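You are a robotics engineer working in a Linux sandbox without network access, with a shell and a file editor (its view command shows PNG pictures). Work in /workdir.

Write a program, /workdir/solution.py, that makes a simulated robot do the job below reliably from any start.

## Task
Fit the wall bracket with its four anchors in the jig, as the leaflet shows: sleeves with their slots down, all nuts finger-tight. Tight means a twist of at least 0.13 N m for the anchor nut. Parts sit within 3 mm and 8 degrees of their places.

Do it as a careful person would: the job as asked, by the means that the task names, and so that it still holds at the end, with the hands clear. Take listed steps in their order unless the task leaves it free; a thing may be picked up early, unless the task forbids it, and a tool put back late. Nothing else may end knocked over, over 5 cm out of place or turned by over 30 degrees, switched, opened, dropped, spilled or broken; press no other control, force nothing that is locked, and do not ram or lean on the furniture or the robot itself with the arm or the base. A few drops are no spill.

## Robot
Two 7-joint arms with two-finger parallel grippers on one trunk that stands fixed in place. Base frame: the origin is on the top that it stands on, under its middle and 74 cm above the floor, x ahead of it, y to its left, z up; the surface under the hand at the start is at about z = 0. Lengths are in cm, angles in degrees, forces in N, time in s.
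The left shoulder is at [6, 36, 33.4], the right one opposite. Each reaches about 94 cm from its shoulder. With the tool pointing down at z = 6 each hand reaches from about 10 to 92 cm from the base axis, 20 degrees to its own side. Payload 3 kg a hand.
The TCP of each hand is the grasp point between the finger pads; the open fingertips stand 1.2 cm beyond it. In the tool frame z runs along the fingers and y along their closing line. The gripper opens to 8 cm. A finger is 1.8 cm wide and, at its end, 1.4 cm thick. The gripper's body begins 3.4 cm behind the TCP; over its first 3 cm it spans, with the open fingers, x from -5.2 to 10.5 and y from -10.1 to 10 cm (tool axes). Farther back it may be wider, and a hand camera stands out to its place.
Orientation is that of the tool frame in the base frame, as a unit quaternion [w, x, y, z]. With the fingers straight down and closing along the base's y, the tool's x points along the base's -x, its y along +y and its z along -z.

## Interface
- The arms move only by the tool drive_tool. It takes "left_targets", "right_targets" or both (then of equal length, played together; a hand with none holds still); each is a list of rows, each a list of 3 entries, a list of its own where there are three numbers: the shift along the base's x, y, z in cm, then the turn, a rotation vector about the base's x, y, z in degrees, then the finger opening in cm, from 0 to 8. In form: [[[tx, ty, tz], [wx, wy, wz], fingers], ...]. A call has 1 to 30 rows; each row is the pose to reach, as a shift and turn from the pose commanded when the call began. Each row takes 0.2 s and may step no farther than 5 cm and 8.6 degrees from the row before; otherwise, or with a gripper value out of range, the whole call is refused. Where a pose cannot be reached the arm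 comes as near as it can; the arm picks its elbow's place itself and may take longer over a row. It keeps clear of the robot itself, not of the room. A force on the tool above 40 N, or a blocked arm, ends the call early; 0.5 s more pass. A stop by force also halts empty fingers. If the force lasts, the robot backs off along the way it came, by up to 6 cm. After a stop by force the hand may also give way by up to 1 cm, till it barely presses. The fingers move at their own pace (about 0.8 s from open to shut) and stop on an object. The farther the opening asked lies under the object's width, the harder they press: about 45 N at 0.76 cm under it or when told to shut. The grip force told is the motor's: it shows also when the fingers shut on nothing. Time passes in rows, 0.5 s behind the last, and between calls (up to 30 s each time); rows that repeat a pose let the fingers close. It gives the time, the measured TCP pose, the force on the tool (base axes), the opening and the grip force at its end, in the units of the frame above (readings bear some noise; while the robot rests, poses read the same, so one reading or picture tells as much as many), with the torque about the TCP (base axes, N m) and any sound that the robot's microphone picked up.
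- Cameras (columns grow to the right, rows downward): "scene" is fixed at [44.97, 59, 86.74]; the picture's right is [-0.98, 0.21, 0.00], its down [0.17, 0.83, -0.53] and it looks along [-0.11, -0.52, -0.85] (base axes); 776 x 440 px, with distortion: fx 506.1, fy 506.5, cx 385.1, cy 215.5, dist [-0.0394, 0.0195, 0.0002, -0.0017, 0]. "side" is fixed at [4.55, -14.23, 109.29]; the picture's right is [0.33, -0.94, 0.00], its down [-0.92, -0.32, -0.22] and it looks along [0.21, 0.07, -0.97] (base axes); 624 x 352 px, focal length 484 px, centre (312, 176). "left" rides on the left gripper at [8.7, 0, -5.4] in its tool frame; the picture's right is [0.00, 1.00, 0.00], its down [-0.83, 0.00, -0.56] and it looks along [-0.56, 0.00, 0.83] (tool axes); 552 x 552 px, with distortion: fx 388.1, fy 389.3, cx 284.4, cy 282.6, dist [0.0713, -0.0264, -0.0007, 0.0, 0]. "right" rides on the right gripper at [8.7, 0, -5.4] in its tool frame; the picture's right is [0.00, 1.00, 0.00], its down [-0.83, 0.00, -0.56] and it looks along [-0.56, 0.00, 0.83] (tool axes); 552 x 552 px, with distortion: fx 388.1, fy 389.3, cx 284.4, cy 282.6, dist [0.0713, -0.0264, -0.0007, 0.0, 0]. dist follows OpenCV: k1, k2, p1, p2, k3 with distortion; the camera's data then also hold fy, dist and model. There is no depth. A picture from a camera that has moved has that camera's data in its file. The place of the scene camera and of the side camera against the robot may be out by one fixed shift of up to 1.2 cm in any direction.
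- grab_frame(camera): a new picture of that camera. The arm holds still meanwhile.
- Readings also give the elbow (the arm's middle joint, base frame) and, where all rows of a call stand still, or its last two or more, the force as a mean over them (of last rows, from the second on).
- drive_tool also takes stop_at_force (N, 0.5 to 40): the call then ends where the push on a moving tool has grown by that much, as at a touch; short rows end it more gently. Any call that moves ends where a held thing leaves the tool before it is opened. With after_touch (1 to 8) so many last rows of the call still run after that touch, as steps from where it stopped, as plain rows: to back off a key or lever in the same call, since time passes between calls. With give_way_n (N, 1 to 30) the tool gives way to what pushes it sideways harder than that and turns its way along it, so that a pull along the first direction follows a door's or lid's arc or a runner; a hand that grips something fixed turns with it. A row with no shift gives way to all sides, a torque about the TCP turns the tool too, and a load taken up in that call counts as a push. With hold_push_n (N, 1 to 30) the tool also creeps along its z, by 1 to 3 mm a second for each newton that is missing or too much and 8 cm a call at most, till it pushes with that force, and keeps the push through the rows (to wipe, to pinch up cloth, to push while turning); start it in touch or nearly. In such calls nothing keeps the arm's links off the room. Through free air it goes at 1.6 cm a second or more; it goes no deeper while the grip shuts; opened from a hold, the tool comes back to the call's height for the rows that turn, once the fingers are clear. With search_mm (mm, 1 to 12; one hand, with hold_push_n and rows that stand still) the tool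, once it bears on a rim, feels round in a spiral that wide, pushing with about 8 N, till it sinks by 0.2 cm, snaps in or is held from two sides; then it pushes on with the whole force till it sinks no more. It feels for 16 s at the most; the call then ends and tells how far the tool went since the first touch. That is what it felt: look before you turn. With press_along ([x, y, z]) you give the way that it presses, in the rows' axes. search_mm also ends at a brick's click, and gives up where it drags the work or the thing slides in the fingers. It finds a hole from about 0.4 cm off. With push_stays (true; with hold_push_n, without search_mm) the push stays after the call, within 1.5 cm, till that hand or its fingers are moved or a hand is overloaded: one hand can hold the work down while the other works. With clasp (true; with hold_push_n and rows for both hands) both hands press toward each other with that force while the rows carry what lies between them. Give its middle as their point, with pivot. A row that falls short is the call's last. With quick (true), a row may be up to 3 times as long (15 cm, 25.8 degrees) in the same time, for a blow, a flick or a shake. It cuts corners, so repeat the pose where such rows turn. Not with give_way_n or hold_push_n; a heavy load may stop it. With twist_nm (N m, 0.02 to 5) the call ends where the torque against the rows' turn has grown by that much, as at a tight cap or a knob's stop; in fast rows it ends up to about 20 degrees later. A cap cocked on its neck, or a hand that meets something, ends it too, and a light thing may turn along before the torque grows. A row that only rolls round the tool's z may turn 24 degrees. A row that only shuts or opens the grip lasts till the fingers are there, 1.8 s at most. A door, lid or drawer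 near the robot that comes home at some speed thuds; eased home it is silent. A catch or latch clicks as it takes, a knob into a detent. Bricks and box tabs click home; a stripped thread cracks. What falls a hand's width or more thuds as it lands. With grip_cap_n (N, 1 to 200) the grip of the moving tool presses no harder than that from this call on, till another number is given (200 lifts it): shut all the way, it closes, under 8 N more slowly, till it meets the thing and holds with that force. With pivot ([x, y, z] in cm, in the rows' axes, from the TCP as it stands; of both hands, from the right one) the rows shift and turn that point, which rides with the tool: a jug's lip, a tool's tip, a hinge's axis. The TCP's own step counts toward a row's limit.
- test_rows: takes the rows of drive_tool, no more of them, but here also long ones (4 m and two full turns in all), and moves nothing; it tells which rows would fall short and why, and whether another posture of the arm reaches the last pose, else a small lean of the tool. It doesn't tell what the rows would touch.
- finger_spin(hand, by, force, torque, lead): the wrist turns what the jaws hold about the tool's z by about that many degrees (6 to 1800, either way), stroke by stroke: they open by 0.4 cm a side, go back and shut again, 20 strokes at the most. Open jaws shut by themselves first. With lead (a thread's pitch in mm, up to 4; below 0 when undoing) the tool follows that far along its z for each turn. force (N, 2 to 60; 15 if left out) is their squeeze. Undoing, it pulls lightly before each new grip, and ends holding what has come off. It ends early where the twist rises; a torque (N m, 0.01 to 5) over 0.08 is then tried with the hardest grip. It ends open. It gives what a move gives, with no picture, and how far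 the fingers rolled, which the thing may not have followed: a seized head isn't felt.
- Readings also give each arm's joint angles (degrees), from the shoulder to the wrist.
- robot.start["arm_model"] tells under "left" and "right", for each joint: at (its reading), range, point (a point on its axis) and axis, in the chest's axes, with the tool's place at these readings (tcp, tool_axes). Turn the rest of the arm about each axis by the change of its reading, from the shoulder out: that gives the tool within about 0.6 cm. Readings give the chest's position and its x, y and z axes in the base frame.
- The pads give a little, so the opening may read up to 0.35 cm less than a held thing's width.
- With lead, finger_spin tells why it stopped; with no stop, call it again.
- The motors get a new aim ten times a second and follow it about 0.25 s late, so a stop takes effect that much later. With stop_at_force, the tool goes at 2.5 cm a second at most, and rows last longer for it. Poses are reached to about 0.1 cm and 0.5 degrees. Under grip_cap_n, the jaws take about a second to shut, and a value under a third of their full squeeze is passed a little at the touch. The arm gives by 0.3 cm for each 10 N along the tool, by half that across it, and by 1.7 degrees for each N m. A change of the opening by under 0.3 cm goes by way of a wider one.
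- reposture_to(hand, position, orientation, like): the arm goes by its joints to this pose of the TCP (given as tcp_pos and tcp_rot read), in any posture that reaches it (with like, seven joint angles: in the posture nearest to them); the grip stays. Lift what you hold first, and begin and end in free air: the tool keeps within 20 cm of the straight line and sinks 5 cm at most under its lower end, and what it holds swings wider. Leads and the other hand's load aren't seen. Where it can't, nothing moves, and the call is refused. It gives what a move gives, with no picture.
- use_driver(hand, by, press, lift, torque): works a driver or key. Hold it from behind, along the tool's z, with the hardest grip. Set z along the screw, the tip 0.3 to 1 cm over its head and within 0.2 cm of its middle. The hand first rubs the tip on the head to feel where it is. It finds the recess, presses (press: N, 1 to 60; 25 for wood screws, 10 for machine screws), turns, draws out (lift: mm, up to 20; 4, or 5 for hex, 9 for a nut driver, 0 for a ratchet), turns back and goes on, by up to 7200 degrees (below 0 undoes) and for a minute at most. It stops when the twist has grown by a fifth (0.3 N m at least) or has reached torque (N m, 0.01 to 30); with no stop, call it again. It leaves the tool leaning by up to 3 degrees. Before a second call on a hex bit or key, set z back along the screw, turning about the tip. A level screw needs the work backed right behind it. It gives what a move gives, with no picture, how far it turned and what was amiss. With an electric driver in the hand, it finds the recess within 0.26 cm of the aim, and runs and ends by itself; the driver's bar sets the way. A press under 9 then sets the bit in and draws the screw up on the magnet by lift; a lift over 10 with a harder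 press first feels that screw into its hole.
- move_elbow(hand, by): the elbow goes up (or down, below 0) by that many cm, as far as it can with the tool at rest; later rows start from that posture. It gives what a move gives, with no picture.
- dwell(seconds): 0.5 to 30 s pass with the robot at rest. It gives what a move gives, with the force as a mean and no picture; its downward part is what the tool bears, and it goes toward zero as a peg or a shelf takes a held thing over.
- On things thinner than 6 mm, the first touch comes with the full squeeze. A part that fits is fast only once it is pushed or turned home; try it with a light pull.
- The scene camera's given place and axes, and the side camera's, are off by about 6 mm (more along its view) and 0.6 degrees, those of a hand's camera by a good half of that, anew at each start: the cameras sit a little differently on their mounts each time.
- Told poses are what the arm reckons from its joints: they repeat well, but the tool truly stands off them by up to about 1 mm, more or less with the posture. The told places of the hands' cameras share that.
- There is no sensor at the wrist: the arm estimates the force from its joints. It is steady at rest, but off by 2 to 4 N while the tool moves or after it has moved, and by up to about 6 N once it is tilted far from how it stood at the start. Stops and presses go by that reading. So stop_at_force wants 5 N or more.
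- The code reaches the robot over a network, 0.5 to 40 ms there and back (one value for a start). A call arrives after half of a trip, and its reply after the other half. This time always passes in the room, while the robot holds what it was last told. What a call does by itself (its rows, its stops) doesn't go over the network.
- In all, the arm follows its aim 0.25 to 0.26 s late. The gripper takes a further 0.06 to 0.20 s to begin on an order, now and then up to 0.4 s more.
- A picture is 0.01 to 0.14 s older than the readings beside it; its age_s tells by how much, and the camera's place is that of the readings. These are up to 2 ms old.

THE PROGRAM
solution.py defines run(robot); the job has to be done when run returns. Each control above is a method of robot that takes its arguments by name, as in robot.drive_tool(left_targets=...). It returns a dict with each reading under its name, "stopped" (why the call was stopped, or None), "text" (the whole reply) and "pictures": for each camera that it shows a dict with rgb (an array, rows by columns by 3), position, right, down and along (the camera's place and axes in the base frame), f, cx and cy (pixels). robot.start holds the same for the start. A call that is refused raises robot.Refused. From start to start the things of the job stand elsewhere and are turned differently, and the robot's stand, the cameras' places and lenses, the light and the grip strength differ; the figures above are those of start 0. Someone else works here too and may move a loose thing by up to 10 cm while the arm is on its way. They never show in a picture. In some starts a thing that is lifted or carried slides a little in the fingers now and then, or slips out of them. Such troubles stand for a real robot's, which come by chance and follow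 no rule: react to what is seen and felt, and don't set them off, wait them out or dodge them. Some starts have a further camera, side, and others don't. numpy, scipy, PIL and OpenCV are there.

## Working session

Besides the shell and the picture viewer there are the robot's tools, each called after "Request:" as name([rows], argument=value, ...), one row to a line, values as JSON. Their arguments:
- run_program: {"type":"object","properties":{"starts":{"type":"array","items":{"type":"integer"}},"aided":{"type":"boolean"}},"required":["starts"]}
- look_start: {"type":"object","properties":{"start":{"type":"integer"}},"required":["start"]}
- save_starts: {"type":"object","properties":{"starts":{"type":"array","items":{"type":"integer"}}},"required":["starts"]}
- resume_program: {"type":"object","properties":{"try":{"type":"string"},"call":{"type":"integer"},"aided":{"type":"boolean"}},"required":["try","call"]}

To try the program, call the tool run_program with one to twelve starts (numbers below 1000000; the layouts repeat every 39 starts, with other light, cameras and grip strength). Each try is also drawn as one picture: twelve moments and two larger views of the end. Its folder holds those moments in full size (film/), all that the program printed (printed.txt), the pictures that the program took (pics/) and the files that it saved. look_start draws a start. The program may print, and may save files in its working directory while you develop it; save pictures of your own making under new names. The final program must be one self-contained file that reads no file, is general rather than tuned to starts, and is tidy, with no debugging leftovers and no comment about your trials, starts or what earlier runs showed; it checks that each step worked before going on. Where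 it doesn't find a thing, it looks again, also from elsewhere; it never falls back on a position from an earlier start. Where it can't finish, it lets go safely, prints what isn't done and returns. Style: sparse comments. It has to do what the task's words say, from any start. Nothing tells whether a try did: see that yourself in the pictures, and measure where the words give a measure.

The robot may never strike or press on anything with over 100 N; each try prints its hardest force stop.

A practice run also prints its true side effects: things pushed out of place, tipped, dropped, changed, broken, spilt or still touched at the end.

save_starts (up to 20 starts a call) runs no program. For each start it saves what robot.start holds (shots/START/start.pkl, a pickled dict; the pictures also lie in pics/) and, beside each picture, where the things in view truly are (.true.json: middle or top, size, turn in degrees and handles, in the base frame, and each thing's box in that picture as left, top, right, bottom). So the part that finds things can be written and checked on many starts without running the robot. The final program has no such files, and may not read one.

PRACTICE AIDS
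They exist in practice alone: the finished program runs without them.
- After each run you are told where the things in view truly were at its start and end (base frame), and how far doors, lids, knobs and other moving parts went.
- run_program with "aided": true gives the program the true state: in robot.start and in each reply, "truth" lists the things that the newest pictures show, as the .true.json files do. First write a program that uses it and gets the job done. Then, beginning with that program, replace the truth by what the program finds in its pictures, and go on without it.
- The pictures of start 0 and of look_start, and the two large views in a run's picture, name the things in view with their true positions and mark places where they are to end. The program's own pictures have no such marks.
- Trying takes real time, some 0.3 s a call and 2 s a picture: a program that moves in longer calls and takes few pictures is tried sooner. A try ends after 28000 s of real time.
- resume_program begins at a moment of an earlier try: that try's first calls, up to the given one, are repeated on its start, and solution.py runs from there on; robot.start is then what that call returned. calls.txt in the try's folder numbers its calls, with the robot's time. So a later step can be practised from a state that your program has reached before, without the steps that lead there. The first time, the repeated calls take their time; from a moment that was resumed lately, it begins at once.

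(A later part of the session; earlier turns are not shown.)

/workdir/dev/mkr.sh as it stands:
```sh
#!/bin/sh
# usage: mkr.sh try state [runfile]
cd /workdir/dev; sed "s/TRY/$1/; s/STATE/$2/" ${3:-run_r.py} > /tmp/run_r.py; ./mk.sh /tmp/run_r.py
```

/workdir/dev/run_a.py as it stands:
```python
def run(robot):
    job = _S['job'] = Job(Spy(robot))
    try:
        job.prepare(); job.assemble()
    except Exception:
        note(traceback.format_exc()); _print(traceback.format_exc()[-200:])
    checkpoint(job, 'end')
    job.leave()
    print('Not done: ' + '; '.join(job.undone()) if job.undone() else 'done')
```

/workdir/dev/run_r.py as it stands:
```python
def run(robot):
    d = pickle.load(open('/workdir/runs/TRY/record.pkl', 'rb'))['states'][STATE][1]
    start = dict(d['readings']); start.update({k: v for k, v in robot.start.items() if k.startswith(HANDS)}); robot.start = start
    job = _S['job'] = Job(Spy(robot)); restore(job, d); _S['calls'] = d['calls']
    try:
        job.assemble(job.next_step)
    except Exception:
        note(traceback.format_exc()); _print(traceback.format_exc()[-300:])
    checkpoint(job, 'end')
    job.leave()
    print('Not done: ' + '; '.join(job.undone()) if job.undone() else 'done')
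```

```bash
cd /workdir/dev && wc -l p?.py tail.py run_a.py run_r.py mk.sh mkr.sh && cat p1.py
```

```text
    99 p1.py
   443 p2.py
   293 p3.py
   302 p4.py
   336 p5.py
   572 p6.py
    11 p7.py
    50 tail.py
     9 run_a.py
    11 run_r.py
     2 mk.sh
     3 mkr.sh
  2131 total
"""Fits the wall bracket with its four anchors in the jig. Lengths in cm, angles in degrees."""
import itertools
from collections import namedtuple

import cv2
import numpy as np
from scipy.ndimage import map_coordinates, maximum_filter
from scipy.spatial import cKDTree
from scipy.spatial.transform import Rotation

HANDS = ('left', 'right')
EX, EY, UP = np.eye(3)


class Trouble(Exception):
    """A step did not work out."""


class Unreached(Trouble):
    """The arm fell short of a pose."""


def turn(axis, angle):
    return cv2.Rodrigues(np.radians(np.multiply(axis, angle, dtype=float)))[0]


def rz(angle):
    return turn(UP, angle)


def rotvec(R):
    return Rotation.from_matrix(R).as_rotvec(degrees=True)


def tool(yaw, pitch=0.0):
    """Fingers down; a positive pitch leans them toward the camera's side."""
    return rz(yaw) @ turn(EY, pitch) @ np.diag([-1.0, 1.0, -1.0])


def wrap(angle, period=360.0):
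    return (angle + period / 2) % period - period / 2


def heading(v):
    return np.degrees(np.arctan2(v[..., 1], v[..., 0]))


def norm(v):
    return np.linalg.norm(v, axis=-1)


def unit(v):
    return v / np.maximum(norm(v), 1e-9)[..., None]


def at_height(p, z):
    return np.array([p[0], p[1], z], float)


class Kinematics:
    """One arm's forward and inverse kinematics, for many postures at once."""

    def __init__(self, model, origin, axes):
        self.at = np.array(model['at'], float)
        self.low, self.high = np.array(model['range'], float).T
        self.points = np.array(model['point']) @ axes + origin
        self.axes = unit(np.array(model['axis']) @ axes)
        self.tcp = np.array(model['tcp']) @ axes + origin
        self.rot = Rotation.from_matrix((np.array(model['tool_axes']) @ axes).T).as_matrix()
        self.skew = np.array([np.cross(np.eye(3), a) for a in self.axes])
        self.base = self.points[0]

    def forward(self, q):
        """Tool position and rotation, and each joint's point and axis."""
        d = np.radians(np.atleast_2d(q) - self.at)
        R, t = np.tile(np.eye(3), (len(d), 1, 1)), np.zeros((len(d), 3))
        points, axes = [], []
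        for j, K in enumerate(self.skew):
            points.append(R @ self.points[j] + t)
            axes.append(R @ self.axes[j])
            R = R @ (np.eye(3) + np.sin(d[:, j, None, None]) * K + (1 - np.cos(d[:, j, None, None])) * (K @ K))
            t = points[-1] - R @ self.points[j]
        return R @ self.tcp + t, R @ self.rot, np.stack(points, 1), np.stack(axes, 1)

    def solve(self, p, R, seed, rounds=14, margin=3.0):
        """Postures near the seeds that reach the poses, and whether they do."""
        q = np.array(np.broadcast_to(seed, (len(p), 7)), float)
        low, high = self.low + margin, self.high - margin
        free = np.ones(q.shape)
        for k in range(rounds + 1):
            pos, rot, points, axes = self.forward(q)
            miss = np.c_[(p - pos) / 25, np.radians(rotvec(R @ rot.transpose(0, 2, 1)))]
            if k == rounds or norm(miss).max() < 2e-4:
                return q, norm(miss) < 4e-3
            J = np.concatenate([np.cross(axes, pos[:, None] - points) / 25, axes], 2) * free[..., None]
            step = np.degrees(J @ np.linalg.solve(J.transpose(0, 2, 1) @ J + 1e-3 * np.eye(6), miss[..., None]))[..., 0]
            q += step * np.minimum(1, 35 / np.abs(step).max(1, keepdims=True).clip(1e-9))
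            free = np.where((q < low) | (q > high), 0.05, 1.0)
            q = q.clip(low, high)
```

```bash
cd /workdir/dev && cat p2.py
```

```text
CAMERA_AT = np.array([8.68, 0.0, -5.42])
CAMERA_AXES = np.array([[0, -0.8263, -0.5632], [1, 0, 0], [0, -0.5632, 0.8263]])
CLOSE_RANGE_TRIM = np.array([0, 0.06, 0, 0, 0, 0])
TABLE_COLOUR = np.array([88.0, 125.0, 114.0])


class Mount:
    """How a hand camera truly sits (shift and turn in its own axes), and its colour cast."""

    def __init__(self):
        self.offset = np.zeros(6)
        self.gain = np.ones(3, np.float32)


class View:
    """A picture of a hand camera with its geometry."""

    def __init__(self, picture, tcp, gap, mount):
        self.rgb, self.tcp, self.gap, self.mount = picture['rgb'], tcp, gap, mount
        told = np.array([picture['right'], picture['down'], picture['along']]).T
        self.rot = Rotation.from_matrix(told @ CAMERA_AXES.T).as_matrix()
        self.focal = np.array([picture['f'], picture.get('fy', picture['f'])])
        self.centre = np.array([picture['cx'], picture['cy']])
        self.dist = np.array(picture.get('dist', np.zeros(5)), float)
        self.size = np.array(self.rgb.shape[1::-1])
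        self.update()

    def update(self):
        told = self.rot @ CAMERA_AXES
        self.pos = self.tcp + self.rot @ CAMERA_AT + told @ self.mount.offset[:3]
        self.axes = told @ turn(self.mount.offset[3:], 1)

    def project(self, points):
        q = (points - self.pos) @ self.axes
        x, y = (np.clip(q[..., k] / np.maximum(q[..., 2], 0.5), -1.2, 1.2) for k in (0, 1))
        r, (k1, k2, p1, p2) = x * x + y * y, self.dist[:4]
        g = 1 + k1 * r + k2 * r * r
        bent = [x * g + 2 * p1 * x * y + p2 * (r + 2 * x * x), y * g + p1 * (r + 2 * y * y) + 2 * p2 * x * y]
        return np.stack(bent, -1) * self.focal + self.centre

    def image(self):
        return self.rgb.astype(np.float32) * self.mount.gain

    def open_area(self, pad=0.45):
        """Mask of the pixels that the fingers leave free."""
        mask = np.ones(self.size[::-1], np.uint8)
        for side in (-1, 1):
            inner = self.gap / 2 - pad / 2
            for span in (((1.0 + pad, inner, 1.7 + pad), (-0.9, inner, 1.7 + pad)),
                         ((-0.4, inner + 0.8, 1.0 + pad), (-3.4, inner + 0.8, 2.4 + pad))):
                corners = [[x, side * (y0 + y), z] for z, y0, w in span for y in (0, w) for x in (-1.0, 1.0)]
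                pixels = self.project(self.tcp + np.array(corners) @ self.rot.T)
                cv2.fillConvexPoly(mask, cv2.convexHull(pixels.astype(np.int32)), 0)
        mask[[0, 1, -2, -1]] = mask[:, [0, 1, -2, -1]] = 0
        return mask

    def flatten(self, grid, z):
        """The picture as seen from above on the level z, and where it holds."""
        coarse = self.project(np.dstack([grid.coarse, np.full(grid.coarse.shape[:2], z)])).astype(np.float32)
        pixels = cv2.resize(coarse, None, fx=grid.STRIDE, fy=grid.STRIDE)[grid.crop]
        valid = cv2.remap(self.open_area(), pixels, None, cv2.INTER_NEAREST)
        return cv2.remap(self.image(), pixels, None, cv2.INTER_LINEAR), valid


class Grid:
    """A raster on the table: rows along x, columns along y."""
    STRIDE = 8

    def __init__(self, low, high, scale):
        self.low, self.scale = np.array(low, float), scale
        self.shape = tuple(np.ceil((np.array(high) - low) * scale).astype(int))
        n, k = self.STRIDE, [np.arange(-1, s // self.STRIDE + 2) for s in self.shape]
        self.coarse = self.place(np.dstack(np.meshgrid(*k, indexing='ij')) * n + (n - 1) / 2)
        self.crop = np.s_[n:n + self.shape[0], n:n + self.shape[1]]

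    def place(self, cell):
        return self.low + np.asarray(cell) / self.scale

    def places(self):
        return self.place(np.moveaxis(np.indices(self.shape), 0, -1))

    def cell(self, p):
        return (np.asarray(p)[..., :2] - self.low) * self.scale

    def read(self, raster, p):
        return map_coordinates(raster, np.moveaxis(self.cell(p), -1, 0), order=1)


def balance(views):
    """Sets a camera's colour gain by the table's green."""
    pixels = np.concatenate([v.rgb[:380:4, ::4].reshape(-1, 3) for v in views]).astype(np.float32) + 1
    green = (pixels[:, 1] + pixels[:, 2]) / 2 / pixels[:, 0]
    table = pixels[(green > np.percentile(green, 60)) & (green < np.percentile(green, 95))]
    views[0].mount.gain = (TABLE_COLOUR / np.median(table, 0)).astype(np.float32)


# Part sizes. A part's own z runs along its axis, from its lower end as it is fitted.
DECK, RAIL = 1.2, 2.0
JIG_HALF, SOCKET_RADIUS, SOCKET_TOP = np.array([6.1, 8.88]), 1.84, 2.2
CORNERS = np.array([[3.2, 5.2, 0], [3.2, -5.2, 0], [-3.2, 5.2, 0], [-3.2, -5.2, 0]])
CROSSWISE = (0, 3, 1, 2)
PLATE_HALF, PLATE_TOP, LUG_TOP = np.array([4.8, 7.0]), 0.4, 4.6
LENGTH = {'bolt': 9.4, 'sleeve': 6.0, 'bracket': LUG_TOP, 'washer': 0.25, 'nut': 1.0}
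RADIUS = {'bolt': 0.6, 'sleeve': 0.8, 'bracket': 1.65, 'washer': 1.3, 'nut': 0.95}
SEAT = {'bolt': DECK, 'sleeve': 2.8, 'bracket': 8.8, 'washer': 9.2, 'nut': 9.45}
TIP = DECK + LENGTH['bolt']
BLANK = 2


def edge(points, along, outward, sign):
    """Edge samples; sign is 1 where the outer side is the brighter one, 0 where that is unknown, BLANK on a plain face."""
    n = len(points)
    return np.c_[points, np.broadcast_to(along, (n, 3)), np.broadcast_to(outward, (n, 3)), np.broadcast_to(sign, n)]


def line(a, b, outward, sign=0, n=8):
    a, b = np.array(a, float), np.array(b, float)
    return edge(a + np.outer((np.arange(n) + 0.5) / n, b - a), unit(b - a), outward, sign)


def around(n, start=0.0):
    angle = np.radians(start + np.arange(n) * 360 / n)
    return np.c_[np.cos(angle), np.sin(angle), np.zeros(n)]


def circle(radius, z, sign=0, n=32, centre=(0, 0, 0)):
    out = around(n)
    return edge(out * radius + at_height(centre, z), np.cross(UP, out), out, sign)


def faces(edges, eye, by=0.0):
    """Which edge samples lie on the side that is turned to the eye."""
    return (unit(eye - edges[:, :3]) * edges[:, 6:9]).sum(1) > by


def rim(radius, low, high, eye, sign=0, n=32, centre=(0, 0, 0)):
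    """The two arcs that bound a cylinder as seen from above."""
    top, foot = circle(radius, high, sign, n, centre), circle(radius, low, sign, n, centre)
    return np.where(faces(top, eye)[:, None], foot, top)


def flanks(radius, low, high, eye, n=12):
    far = max(norm(eye[:2]), 1e-6)
    if far < radius * 1.6:
        return np.zeros((0, 10))
    outs = [rz(heading(eye) + s * np.degrees(np.arccos(radius / far))) @ EX for s in (-1, 1)]
    n = int(np.clip(2.5 * n * far / norm(eye - high * UP), 3, n))
    return np.vstack([line(o * radius + low * UP, o * radius + high * UP, o, 0, n) for o in outs])


def slab(half, top, eye, sign, n):
    out = []
    for k, s in itertools.product((0, 1), (-1, 1)):
        normal, run = s * np.eye(3)[k], 0.92 * half[1 - k] * np.eye(3)[1 - k]
        near = normal @ eye > half[k]
        middle = normal * half[k] + UP * (0 if near else top)
        if not (near and sign < 0):
            out.append(line(middle - run, middle + run, normal, sign, n))
    return np.vstack(out)


def barrel(radius, low, high, eye):
    ends = [circle(radius, z, 0, 28) for z in (low, high)]
    ends = [end if shown else end[faces(end, eye)] for end, shown in zip(ends, (eye[2] < low, eye[2] > high))]
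    return np.vstack(ends + [flanks(radius, low, high, eye, int(2 * (high - low)) + 1)])


def bore(radius, low, high, eye, sign=0):
    if low - 0.15 * norm(eye) < eye[2] < high + 0.15 * norm(eye):
        return np.zeros((0, 10))
    return circle(radius, high if eye[2] > high else low, sign, 28)


def hexagon(low, high, eye, n=5):
    """The bounds of a hex prism whose flats face along its x."""
    out, normals = [], around(6)
    near = normals @ eye > 0.95
    for k, normal in enumerate(normals):
        run = 0.42 * np.cross(UP, normal)
        for z, shown in ((low, eye[2] < low), (high, eye[2] > high)):
            if near[k] or shown:
                out.append(line(0.95 * normal + z * UP - run, 0.95 * normal + z * UP + run, normal, 0, n))
        if near[k] or near[k - 1]:
            corner, count = unit(normal + normals[k - 1]), 1 + int(6 * norm(unit(eye)[:2]) ** 2)
            out.append(line(1.09 * corner + (low + 0.1) * UP, 1.09 * corner + (high - 0.1) * UP, corner, 0, count))
    return np.vstack(out)


def jig_edges(eye):
    rings = [rim(SOCKET_RADIUS, DECK, SOCKET_TOP, eye, 1, 40, c) for c in CORNERS]
    return np.vstack(rings + [slab(JIG_HALF, DECK, eye, -1, 24)])


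def tip_edges(eye, low=8.3):
    """The threaded end of a bolt."""
    shoulder, sides, ray = circle(0.59, 9.22, 0, 28), flanks(0.59, low, 9.22, eye, 8), eye - 9.4 * UP
    if ray[2] < 0:
        return np.vstack([shoulder[faces(shoulder, eye)], sides])
    plain = [circle(0.25, 9.4, BLANK, 10), circle(0.1, 9.4, BLANK, 6)] if norm(ray) < min(24, 1.6 * ray[2]) else []
    return np.vstack([circle(0.46, 9.4, 0, 20), shoulder[~faces(shoulder, eye, 0.1)], sides, *plain])


def head_edges(eye):
    """A bolt's head, as far as the shank leaves it in sight."""
    head = hexagon(0.15, 0.8, eye)
    ray = eye - head[:, :3]
    share = -(head[:, :2] * ray[:, :2]).sum(1) / (ray[:, :2] ** 2).sum(1)
    nearest = head[:, :3] + ray * np.clip(share, 0, 9.4 / max(eye[2], 9.4))[:, None]
    return head[norm(nearest[:, :2]) > np.interp(nearest[:, 2], (0.78, 0.8, 2.2), (0, 0.85, 0.62))]


def bolt_edges(eye):
    return np.vstack([tip_edges(eye, 6.0), flanks(0.6, 2.2, 6.0, eye, 8), head_edges(eye)])


def stud_edges(eye):
    """A bolt whose head is sunk in a hole."""
    return np.vstack([tip_edges(eye, 6.0), flanks(0.6, 2.6, 6.0, eye, 8)])


def sleeve_edges(eye):
    return np.vstack([barrel(0.8, 0, 6, eye), bore(0.63, 0, 6, eye, 1)])


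def washer_edges(eye):
    return np.vstack([barrel(1.293, 0, 0.25, eye), bore(0.65, 0, 0.25, eye)])


def nut_edges(eye):
    return np.vstack([hexagon(0, 1, eye), bore(0.6, 0, 1, eye)])


def bracket_edges(eye):
    holes = [rim(0.72, PLATE_TOP, 0, eye, -1, 20, c) for c in CORNERS]
    return np.vstack(holes + [slab(PLATE_HALF, PLATE_TOP, eye, 1, 24)])


EDGES = {'bolt': bolt_edges, 'sleeve': sleeve_edges, 'bracket': bracket_edges, 'washer': washer_edges, 'nut': nut_edges}


class Part:
    """A part's kind and pose, and how well the pictures bear it out."""

    def __init__(self, kind, pos, rot=np.eye(3), score=0.0):
        self.kind, self.pos, self.rot, self.score = kind, np.array(pos, float), rot, score
        self.axis = rot[:, 2]
        self.middle = self.pos + self.axis * LENGTH[kind] / 2
        self.top = self.pos + self.axis * LENGTH[kind]
        self.tilt = np.degrees(np.arccos(np.clip(self.axis[2], -1, 1)))
        self.lying = self.tilt > 50
        self.yaw = heading(self.axis if self.lying else rot[:, 0])

    @classmethod
    def centred(cls, kind, middle, rot, score=0.0):
        return cls(kind, middle - rot[:, 2] * LENGTH[kind] / 2, rot, score)

    def carried(self, p, R):
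        """This part, given in a frame, as seen from the frame in which that one has the pose p, R."""
        return Part(self.kind, p + R @ self.pos, R @ self.rot, self.score)


class Tracer:
    """Finds a model's edges in one view; with golden, only those that bound something of brass."""

    def __init__(self, view, hidden=None, golden=False):
        self.view, self.free = view, view.open_area()
        if hidden is not None:
            cv2.fillConvexPoly(self.free, cv2.convexHull(view.project(hidden).astype(np.int32)), 0)
        self.smooth = cv2.GaussianBlur(view.image(), (0, 0), 0.8)
        if golden:
            self.smooth = cv2.GaussianBlur(np.dstack([300 * np.clip(tints(view.image())[0], 0.02, 0.22)] * 3), (0, 0), 1.0)

    def shows(self, p):
        return self.sample(self.free, self.view.project(p + 1.2 * around(4))[None], cv2.INTER_NEAREST).all()

    def locate(self, edges, R, t):
        """Pixels of the edge samples, their outward normals, and which of them are in sight."""
        points = edges[:, :3] @ R.T + t
        pixels = self.view.project(points)
        run = unit(self.view.project(points + 0.01 * edges[:, 3:6] @ R.T) - pixels)
        normals = run[:, ::-1] * [1, -1]
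        outward = self.view.project(points + 0.01 * edges[:, 6:9] @ R.T) - pixels
        normals *= np.where((outward * normals).sum(1) < 0, -1, 1)[:, None]
        return pixels, normals, self.sample(self.free, pixels[:, None], cv2.INTER_NEAREST)[:, 0] > 0

    @staticmethod
    def sample(raster, pixels, how=cv2.INTER_LINEAR):
        return cv2.remap(raster, pixels.astype(np.float32), None, how)

    def step(self, pixels, normals, signs):
        """The contrast across each edge, for pixels of shape (edges, trials, 2)."""
        half = 0.5 * normals[:, None]
        change = self.sample(self.smooth, pixels + half) - self.sample(self.smooth, pixels - half)
        return np.where(np.abs(signs[:, None]) != 1, norm(change) / 1.73, change.mean(2) * signs[:, None])

    def score(self, edges, R, t, shifts):
        """How well the picture bears the model out at each shift (summed), and the number of samples."""
        if len(edges) < 4:
            return np.zeros(len(shifts)), 0
        pixels, normals, seen = self.locate(edges, R, t)
        if seen.sum() < 4:
            return np.zeros(len(shifts)), 0
        edges, pixels, normals = edges[seen], pixels[seen], normals[seen]
        points = edges[:, :3] @ R.T + t
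        slope = np.stack([self.view.project(points + 0.1 * axis) - pixels for axis in np.eye(3)], 1) * 10
        pixels = pixels[:, None] + shifts @ slope
        across = self.step(pixels, normals, edges[:, 9])
        along = self.step(pixels, normals[:, ::-1] * [1, -1], np.zeros(len(edges)))
        blank = edges[:, 9] == BLANK
        clean = np.maximum(np.where(blank[:, None], np.hypot(across, along) - 3, across - 0.8 * along - 0.5), 0)
        return np.where(blank, -1.5, 1) @ (clean / (clean + 4)), (~blank).sum()

    def trace(self, edges, R, t, reach):
        """The clearest edge within reach (pixels) of each sample, with its normal and weight."""
        pixels, normals, seen = self.locate(edges, R, t)
        offsets = np.arange(-reach, reach + 0.01, 0.25)
        contrast = self.step(pixels[:, None] + offsets[:, None] * normals[:, None], normals, edges[:, 9])
        contrast = cv2.GaussianBlur(contrast.astype(np.float32), (7, 1), 1.5)
        before, here, after = contrast[:, :-2], contrast[:, 1:-1], contrast[:, 2:]
        peaks = np.where((here >= before) & (here > after), here * (1 - 0.6 * (offsets[1:-1] / reach) ** 2), 0)
        best = np.arange(len(edges)), peaks.argmax(1)
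        a, b, c = before[best], here[best], after[best]
        offset = offsets[1:-1][best[1]] + 0.125 * (a - c) / np.minimum(a - 2 * b + c, -1e-6)
        strength = np.maximum(peaks[best] - 1.5, 0) * seen * (edges[:, 9] != BLANK)
        return pixels + offset.clip(-reach, reach)[:, None] * normals, normals, strength / (strength + 4)


def fit(tracers, model, place, guess, spread, reaches=(4, 2.5, 2), start=None):
    """Robust least squares of place(x, view) -> (R, t) on the traced edges; spread is each number's prior."""
    guess, spread = np.array(guess, float), np.array(spread, float)
    x = guess if start is None else np.array(start, float)
    for reach in reaches:
        marks = []
        for tracer in tracers:
            R, t = place(x, tracer.view)
            edges = model((tracer.view.pos - t) @ R)
            marks.append((tracer.view, edges[:, :3], *tracer.trace(edges, R, t, reach)))

        def misses(y):
            poses = ((view, *place(y, view), points, found, normals) for view, points, found, normals, _ in marks)
            return np.concatenate([((view.project(points @ R.T + t) - found) * normals).sum(1)
                                   for view, R, t, points, found, normals in poses])

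        miss, trust = misses(x), np.concatenate([mark[-1] for mark in marks])
        J = np.stack([(misses(x + 0.01 * step) - miss) / 0.01 for step in np.diag(spread)], 1)
        off, step = (x - guess) / spread, np.zeros(len(x))
        for _ in range(8):
            weighted = J.T * (trust / (1 + ((miss + J @ step) / max(0.5, reach / 3)) ** 2))
            step = -np.linalg.solve(weighted @ J + np.eye(len(x)), weighted @ miss + off)
        x = x + step * spread
    return x


def support(tracers, model, place, x, shifts=np.zeros((1, 3))):
    """The share of the model's outline that the pictures bear out, for each shift."""
    total, count, full = 0, 0, 0
    for tracer in tracers:
        R, t = place(x, tracer.view)
        edges = model((tracer.view.pos - t) @ R)
        score, seen = tracer.score(edges, R, t, shifts)
        total, count, full = total + score, count + seen, max(full, len(edges))
    return total / max(count, 0.6 * full, 1)


def upright(x, view=None):
    return rz(x[3]), np.array(x[:3])


def calibrate(views, jig):
    """Fits the jig's x, y, z and yaw together with the mount of the camera that took the views."""
    mount = views[0].mount

    def place(x, view):
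        mount.offset = x[4:]
        view.update()
        return upright(x)

    tracers = [Tracer(v) for v in views]
    x = fit(tracers, jig_edges, place, np.r_[jig, np.zeros(6)], [2, 2, 0.05, 5] + [0.5] * 6, (14, 10, 7, 4, 2.5, 2),
            np.r_[jig, mount.offset])
    score = support(tracers, jig_edges, place, x)[0]
    mount.offset = x[4:] + CLOSE_RANGE_TRIM
    return x[:4], score


def lattice(*spans):
    """All combinations of the steps within the reaches, given as (reach, step) for each axis."""
    steps = [np.arange(-round(reach / step), round(reach / step) + 1) * step for reach, step in spans]
    return np.array(list(itertools.product(*steps)))


def model_of(part):
    return stud_edges if part.kind == 'bolt' and not part.lying else EDGES[part.kind]


def seek(tracers, guesses, reach=0.4, model=None, close=False):
    """The guesses, each shifted to where the pictures bear it out best, the best one first."""
    step = 0.06 if close else max(0.08, reach / 6)
    shifts, out = lattice((reach, step), (reach, step), (0, 1)), []
    for part in guesses:
        scores = support(tracers, model or model_of(part), lambda x, view: (part.rot, part.pos), None, shifts)
        scores -= 0.08 * close * norm(shifts)
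        out.append(Part(part.kind, part.pos + shifts[scores.argmax()], part.rot, scores.max()))
    return sorted(out, key=lambda part: -part.score)


def refine(tracers, part, rise=0.05, lean=0.3, model=None):
    """Fits a part that is about known; rise and lean tell how free its height and its tilt are."""
    model = model or model_of(part)

    def place(x, view=None):
        R = turn(x[3:], 1) @ part.rot
        return R, part.middle + x[:3] - R[:, 2] * LENGTH[part.kind] / 2

    x = fit(tracers, model, place, np.zeros(6), [0.3, 0.3, rise, lean, lean, 8], (3.5, 2.5, 2))
    return Part(part.kind, *place(x)[::-1], support(tracers, model, place, x)[0])


def spun(part, angles):
    return [Part.centred(part.kind, part.middle, rz(a) @ part.rot) for a in angles]


def flipped(part):
    return Part.centred(part.kind, part.middle, part.rot @ turn(EX, 180), part.score)


def slot_side(tracers, sleeve):
    """Above zero where the sleeve's slots show at its own lower end, below where they show at the other."""
    total = 0.0
    for tracer in tracers:
        eye = (tracer.view.pos - sleeve.pos) @ sleeve.rot
        if norm(eye[:2]) < 0.3 * abs(eye[2] - 3):
            continue
        ring = 0.8 * around(90, heading(eye) - 64)[:33]
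        points = ring[:, None] + np.r_[np.linspace(0.3, 2.4, 12), np.linspace(3.6, 5.7, 12)][:, None] * UP
        pixels = tracer.view.project(points @ sleeve.rot.T + sleeve.pos)
        if tracer.sample(tracer.free, pixels, cv2.INTER_NEAREST).all():
            shade = np.median(np.log(tracer.sample(tracer.smooth, pixels).mean(2) + 10).reshape(-1, 2, 12), 2)
            dips = np.minimum(shade[:-8], shade[8:]) - shade[4:-4]
            total += dips[:, 0].max() - dips[:, 1].max()
    return total
```

```bash
cd /workdir/dev && cat p3.py
```

```text
def brightness(image):
    return image.mean(-1)


def tints(image):
    """Yellowness and redness, free of the brightness."""
    r, g, b = np.moveaxis(image, -1, 0)
    total = r + g + b + 40
    return (r + g - 2 * b) / total, 2 * (r - g) / total


def mean_over(raster, kernel):
    return cv2.filter2D(raster, -1, (kernel / kernel.sum()).astype(np.float32), borderType=cv2.BORDER_REPLICATE)


def band(grid, inner, outer, toward=None):
    """A ring kernel, or a quarter of it."""
    n = int(outer * grid.scale + 1.5)
    offsets = np.moveaxis(np.mgrid[-n:n + 1, -n:n + 1], 0, -1)
    r = norm(offsets)
    kernel = np.clip(r - inner * grid.scale + (0.5 if inner else 1), 0, 1) * np.clip(outer * grid.scale - r + 0.5, 0, 1)
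    return kernel if toward is None else kernel * (np.abs(wrap(heading(offsets) - toward)) <= 45)


def oblong(grid, half, yaw, reach, middle=(0, 0)):
    n = int(reach * grid.scale + 1.5)
    local = np.moveaxis(np.mgrid[-n:n + 1, -n:n + 1], 0, -1) @ rz(yaw)[:2, :2] - np.multiply(middle, grid.scale)
    return np.clip(np.multiply(half, grid.scale) - np.abs(local) + 0.5, 0, 1).prod(-1)


def peaks(grid, raster, least, apart, most=12):
    top = (raster == maximum_filter(raster, int(2 * apart * grid.scale) | 1)) & (raster > least)
    cells = []
    for cell in sorted(np.argwhere(top), key=lambda c: -raster[tuple(c)]):
        if len(cells) < most and all(norm(cell - other) > apart * grid.scale for other in cells):
            cells.append(cell)
    return [(grid.place(c), tuple(c)) for c in cells]


def mosaic(views, grid, z):
    """The median picture of the level z."""
    stack = np.array([np.where(valid[..., None] > 0, image, 999).astype(np.int16)
                      for image, valid in (v.flatten(grid, z) for v in views)])
    stack.sort(0)
    count = (stack[..., 0] < 999).sum(0)
    middle = [np.take_along_axis(stack, k[None, ..., None], 0)[0] for k in (np.maximum(count - 1, 0) // 2, count // 2 % len(views))]
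    return np.where(count[..., None] > 0, (middle[0] + middle[1]) / 2, 0).astype(np.float32)


def find_jig(view):
    """The jig by its four dark rings: x, y, z, yaw and a score."""
    grid = Grid([8, -45], [60, 50], 4)
    image, valid = view.flatten(grid, SOCKET_TOP - 0.3)
    light = np.log(brightness(image) + 10)
    outside = np.min([mean_over(light, band(grid, 2.2, 2.7, a)) for a in range(0, 360, 90)], 0)
    rings = np.clip(outside - mean_over(light, band(grid, 1.2, 1.7)), 0, 0.7) * cv2.erode(valid, np.ones((13, 13)))
    places = grid.places()
    best = (None, 0)
    for yaw in range(-90, 90, 3):
        score = np.sort([grid.read(rings, places + (rz(yaw) @ c)[:2]) for c in CORNERS], 0)[:3].mean(0)
        if score.max() > best[1]:
            best = np.r_[places.reshape(-1, 2)[score.argmax()], 0, yaw], score.max()
    return best


def brass(image):
    yellow, red = tints(image)
    return np.clip((yellow - np.maximum(red, 0) - 0.15) / 0.15, 0, 1)


def glare(image):
    return np.clip((image[..., 0] - 170) / 30, 0, 1)


def steel(image):
    return np.clip(image[..., 2] - image[..., 0], 12, 55) / 22


def radial(grid, raster, radius, soft):
    """How evenly a raster rises outward across a circle, from -1 to 1."""
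    slope = np.gradient(cv2.GaussianBlur(raster, (0, 0), 0.6))
    size, kernel = np.hypot(*slope) + soft, band(grid, radius - 0.09, radius + 0.09)
    out = unit(np.moveaxis(np.indices(kernel.shape) - len(kernel) // 2, 0, -1))
    return sum(cv2.filter2D(s / size, -1, (kernel * out[..., k] / kernel.sum()).astype(np.float32)) for k, s in enumerate(slope))


def sweep(yaws, response):
    """The best response over the yaws at each cell, and its yaw."""
    responses = np.array([response(yaw) for yaw in yaws])
    return responses.max(0), np.array(yaws)[responses.argmax(0)]


def block(grid, raster, half, yaw, margin=1.0, middle=(0, 0), open_side=0.0):
    """How much an oblong stands out from its surroundings; open_side leaves out the margin beyond its +x side."""
    reach = norm(np.add(half, margin) + np.abs(middle))
    inside = oblong(grid, half, yaw, reach, middle)
    outside = oblong(grid, np.add(half, [margin - open_side / 2, margin]), yaw, reach, np.subtract(middle, [open_side / 2, 0])) - inside
    return cv2.filter2D(raster, -1, (inside / inside.sum() - outside / outside.sum()).astype(np.float32))


def ridge(grid, raster, half, yaw):
    """How much a bar stands out from both of its sides."""
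    strips = [mean_over(raster, oblong(grid, (half, 0.45), yaw, half + 1, (0, y))) for y in (0, -1.3, 1.3)]
    return strips[0] - np.maximum(strips[1], strips[2])


def on_its_side(yaw, rise=0.0):
    return rz(yaw) @ turn(EY, 90 - rise)


def within(p, place, half):
    """Whether points lie in the oblong that has its middle and yaw at place."""
    return (np.abs((np.asarray(p)[..., :2] - place[:2]) @ rz(place[3])[:2, :2]) < half).all(-1)


BOARDS = {'washers': (np.array([5.0, 10.5]), DECK), 'rack': (np.array([2.5, 10.5]), 3.2), 'pegs': (np.array([2.5, 10.5]), DECK)}
STATIONS = np.outer([-7.5, -2.5, 2.5, 7.5], EY)
LEAFLET_HALF, LEAFLET_SLOPE = np.array([10.5, 21.0]), 57.0
LEAST_SEATED = {'bolt': 0.36, 'sleeve': 0.33, 'bracket': 0.35, 'washer': 0.44, 'nut': 0.48}
LEAST_SCORE = {'bolt': 0.32, 'sleeve': 0.42, 'bracket': 0.35, 'washer': 0.48, 'nut': 0.45}


def board_edges(name):
    half, top = BOARDS[name]
    holes = [circle(1.17, top, 1, 12, p) for p in STATIONS if name == 'rack']
    edges = np.vstack([slab(half, top, np.zeros(3), 0, 24)] + holes)
    return lambda eye: edges


class Survey:
    """Finds the things on the table in a set of views."""

    def __init__(self, views, low, high, jig, bases):
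        self.views, self.tracers = views, [Tracer(v) for v in views]
        self.grid, self.rough, self.levels = Grid(low, high, 6), Grid(low, high, 3), {}
        self.jig, self.boards, self.parts = jig, {}, []
        self.leaflet = self.find_leaflet()
        places = self.grid.places()
        self.table = np.all([norm(places - base[:2]) > radius for base, radius in bases], 0)
        if self.leaflet is not None:
            self.table &= ~within(places, self.leaflet, LEAFLET_HALF)
        self.find_boards()

    def find_parts(self, known, wanted):
        """The parts besides the known ones, up to the wanted number of each kind."""
        self.parts = list(known)
        for finder, kinds in ((self.standing_bolts, ['bolt']), (self.bracket, ['bracket']), (self.standing_sleeves, ['sleeve']),
                              (self.lying_bolts, ['bolt']), (self.lying_sleeves, ['sleeve']), (self.rings, ['washer', 'nut'])):
            for part in sorted(finder() if any(wanted[kind] for kind in kinds) else (), key=lambda part: -part.score):
                if wanted[part.kind] and part.score > LEAST_SCORE[part.kind] and not self.taken(part.middle):
                    self.parts.append(part)
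                    wanted[part.kind] -= 1
        for place in (place for name, place in self.boards.items() if name == 'washers'):
            washers = [part.pos - place[:3] for part in self.parts if part.kind == 'washer' and within(part.pos, place, BOARDS['washers'][0])]
            place[3] += 180 * (sum(p @ rz(place[3]) @ EX for p in washers) < 0)
        return self.parts[len(known):]

    def level(self, z):
        if z not in self.levels:
            self.levels[z] = mosaic(self.views, self.grid, z)
        return self.levels[z]

    def taken(self, p, room=1.3):
        """Whether a part that was found before fills this place."""
        for part in self.parts:
            if part.kind == 'bracket':
                if p[2] < part.pos[2] + 0.5 and part.pos[2] < 5 and within(p, np.r_[part.pos, part.yaw], PLATE_HALF):
                    return True
            else:
                along = np.clip((p - part.pos) @ part.axis, -2 * (not part.lying), LENGTH[part.kind] + 2 * (not part.lying))
                if norm(p - part.pos - along * part.axis) < room:
                    return True
        return False

    def floors(self, p):
        """The levels on which a thing may rest at this place."""
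        out = {0.0}
        if within(p, self.jig, JIG_HALF + 0.5):
            out = {DECK} | (out if not within(p, self.jig, JIG_HALF - 0.5) else set())
        for name, place in self.boards.items():
            half, top = BOARDS[name]
            if within(p, place, half + 0.5):
                out = {top} | (out if not within(p, place, half - 0.5) else set()) | ({RAIL} if name == 'washers' else set())
        return sorted(out)

    def watching(self, p, most=4):
        """The nearest views that show a point."""
        return sorted((t for t in self.tracers if t.shows(p)), key=lambda t: norm(t.view.pos - p))[:most]

    def best(self, guesses, reach=0.4, **freedom):
        """The guess that the views bear out best, fitted."""
        tracers = self.watching(guesses[0].middle)
        if not tracers:
            return guesses[0]
        return refine(tracers, seek(tracers, guesses, reach)[0], **freedom)

    def find_leaflet(self):
        image = self.level(0.7)[::2, ::2]
        white = np.clip((brightness(image) - 110) / 30, 0, 1) * np.clip(2 - np.abs(tints(image)[1] + 0.03) / 0.06, 0, 1)
        white *= np.clip(2 - np.abs(tints(image)[0]) / 0.08, 0, 1)
        score, yaws = sweep(range(-40, 41, 2), lambda yaw: block(self.rough, white, (0.8, 21), yaw, 1.0, (0.8, 0), 1.0))
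        for p, cell in peaks(self.rough, score * (self.rough.places()[..., 0] > 30), 0.4, 5, 1):
            return np.r_[at_height(p, 0) + rz(yaws[cell]) @ EX * LEAFLET_HALF[0], yaws[cell]]

    def find_boards(self):
        wood = np.clip((tints(self.level(2.1)[::2, ::2])[0] - 0.12) / 0.08, 0, 1) * self.table[::2, ::2]
        for names in (['washers'], ['rack', 'pegs'], ['rack', 'pegs']):
            names = [name for name in names if name not in self.boards]
            half = BOARDS[names[0]][0]
            score, yaws = sweep(range(-90, 90, 3), lambda yaw: block(self.rough, wood, half, yaw))
            for p, cell in peaks(self.rough, score, 0.55, 5, 1):
                fits, tracers = {}, self.watching(at_height(p, 1), 6)
                for name in names if tracers else ():
                    x = fit(tracers, board_edges(name), upright, [*p, 0, yaws[cell]], [1, 1, 0.05, 3], (7, 5, 3, 2))
                    fits[support(tracers, board_edges(name), upright, x)[0]] = name, x
                    wood *= ~within(self.rough.places(), x, half + 0.3)
                if fits:
                    self.boards.update([fits[max(fits)]])

    def standing_bolts(self):
        columns = np.min([mean_over(brass(self.level(z)), band(self.grid, 0, 0.45)) for z in (6.0, 7.2, 10.0)], 0)
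        columns -= 0.5 * mean_over(brass(self.level(10.0)), band(self.grid, 0.8, 1.2))
        holes = [self.jig[:3] + CORNERS @ rz(self.jig[3]).T]
        holes += [x[:3] + STATIONS @ rz(x[3]).T for name, x in self.boards.items() if name == 'rack']
        for p, _ in peaks(self.grid, columns * self.table, 0.3, 1.5, 10):
            floors = [DECK] if norm(np.vstack(holes)[:, :2] - p).min() < 1 else [f for f in self.floors(p) if f == 0]
            if floors and not self.taken(at_height(p, 6)):
                yield self.best([Part('bolt', at_height(p, floor)) for floor in floors])

    def standing_sleeves(self):
        for floor in (0.0, DECK):
            image = self.level(floor + LENGTH['sleeve'])
            ring = radial(self.grid, np.log(brightness(image) + 20), 0.6, 0.03)
            ring -= mean_over(np.clip(tints(image)[0] * 5, 0, 1), band(self.grid, 0.6, 0.8))
            for p, _ in peaks(self.grid, ring * self.table, 0.3, 1.5, 16):
                if floor in self.floors(p) and not self.taken(at_height(p, 4)):
                    yield self.best([Part('sleeve', at_height(p, floor))], 0.25)

    def bars(self, kind, mask):
        """Places and yaws of what may be a lying bolt or sleeve."""
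        for z in (0.7, 2.1):
            raster = cv2.blur(mask(self.level(z)), (3, 3))[::2, ::2]
            score, yaws = sweep(range(0, 180, 8), lambda yaw: ridge(self.rough, raster, LENGTH[kind] / 2, yaw))
            for p, cell in peaks(self.rough, score * self.table[::2, ::2], 0.35, 2, 6):
                for floor in self.floors(p):
                    if abs(floor + 0.8 - z) < 0.9 and not self.taken(at_height(p, floor + 0.8)):
                        yield at_height(p, floor + 0.8), yaws[cell]

    def lying_bolts(self):
        for p, yaw in self.bars('bolt', brass):
            guesses = [Part.centred('bolt', p, on_its_side(yaw + a + b, -2.4)) for a in (0, 180) for b in (-4, 0, 4)]
            yield self.best(guesses, 0.7, rise=0.3, lean=4)

    def lying_sleeves(self):
        for p, yaw in self.bars('sleeve', steel):
            part = self.best([Part.centred('sleeve', p, on_its_side(yaw + a)) for a in (-5, 0, 5)], 0.6, rise=0.1, lean=2)
            yield part if slot_side(self.watching(p), part) > 0 else flipped(part)

    def blobs(self, mask, radius, least, most):
        responses = []
        for raster in (mask(self.level(z)) for z in (0.7, 2.1)):
            outside = [mean_over(raster, band(self.grid, 1.5, 2.0, a)) for a in range(0, 360, 90)]
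            responses.append(mean_over(raster, band(self.grid, 0, radius)) - (np.max if mask is glare else np.mean)(outside, 0))
        return peaks(self.grid, np.max(responses, 0) * self.table, least, 1.5, most)

    def rings(self):
        """Nuts and washers."""
        for p, _ in self.blobs(brass, 1.15, 0.15, 24) + self.blobs(glare, 1.05, 0.25, 8):
            floors = [floor for floor in self.floors(p) if not self.taken(at_height(p, floor + 0.5), 1.7)]
            guesses = [Part('washer', at_height(p, floor)) for floor in floors]
            guesses += [Part('nut', at_height(p, floor), rz(a)) for floor in floors for a in range(0, 60, 15)]
            if not guesses:
                continue
            part = self.best(guesses, 0.5)
            free = self.best([part], 0.1, rise=0.3, lean=15)
            others = [free] if free.pos[2] > part.pos[2] + (0.05 if free.tilt > 8 else 0.2) else []
            if part.score < 0.65:
                poses = itertools.product(floors, range(0, 180, 20))
                others.append(self.best([Part.centred('nut', at_height(p, z + 0.95), on_its_side(a)) for z, a in poses], 0.5))
            yield max([part] + others, key=lambda other: other.score + 0.03 * (other is part) + 0.04 * other.lying)

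    def bracket(self):
        image = self.level(0.7)[::2, ::2]
        dark = np.clip((85 - brightness(image)) / 30, 0, 1) * np.clip((tints(image)[1] + 0.14) / 0.08, 0, 1)
        dark *= (brightness(image) > 0) * self.table[::2, ::2]
        score, yaws = sweep(range(0, 180, 5), lambda yaw: block(self.rough, dark, PLATE_HALF, yaw))
        for p, cell in peaks(self.rough, score, 0.3, 5, 1):
            guesses = [Part('bracket', at_height(p, floor), rz(yaws[cell] + a)) for floor in (0, DECK) for a in range(-4, 5, 2)]
            part = self.best(guesses, 0.7)
            loose = self.best([part], 0.3, rise=0.5, lean=8)
            yield loose if loose.score > part.score + 0.05 else part
```

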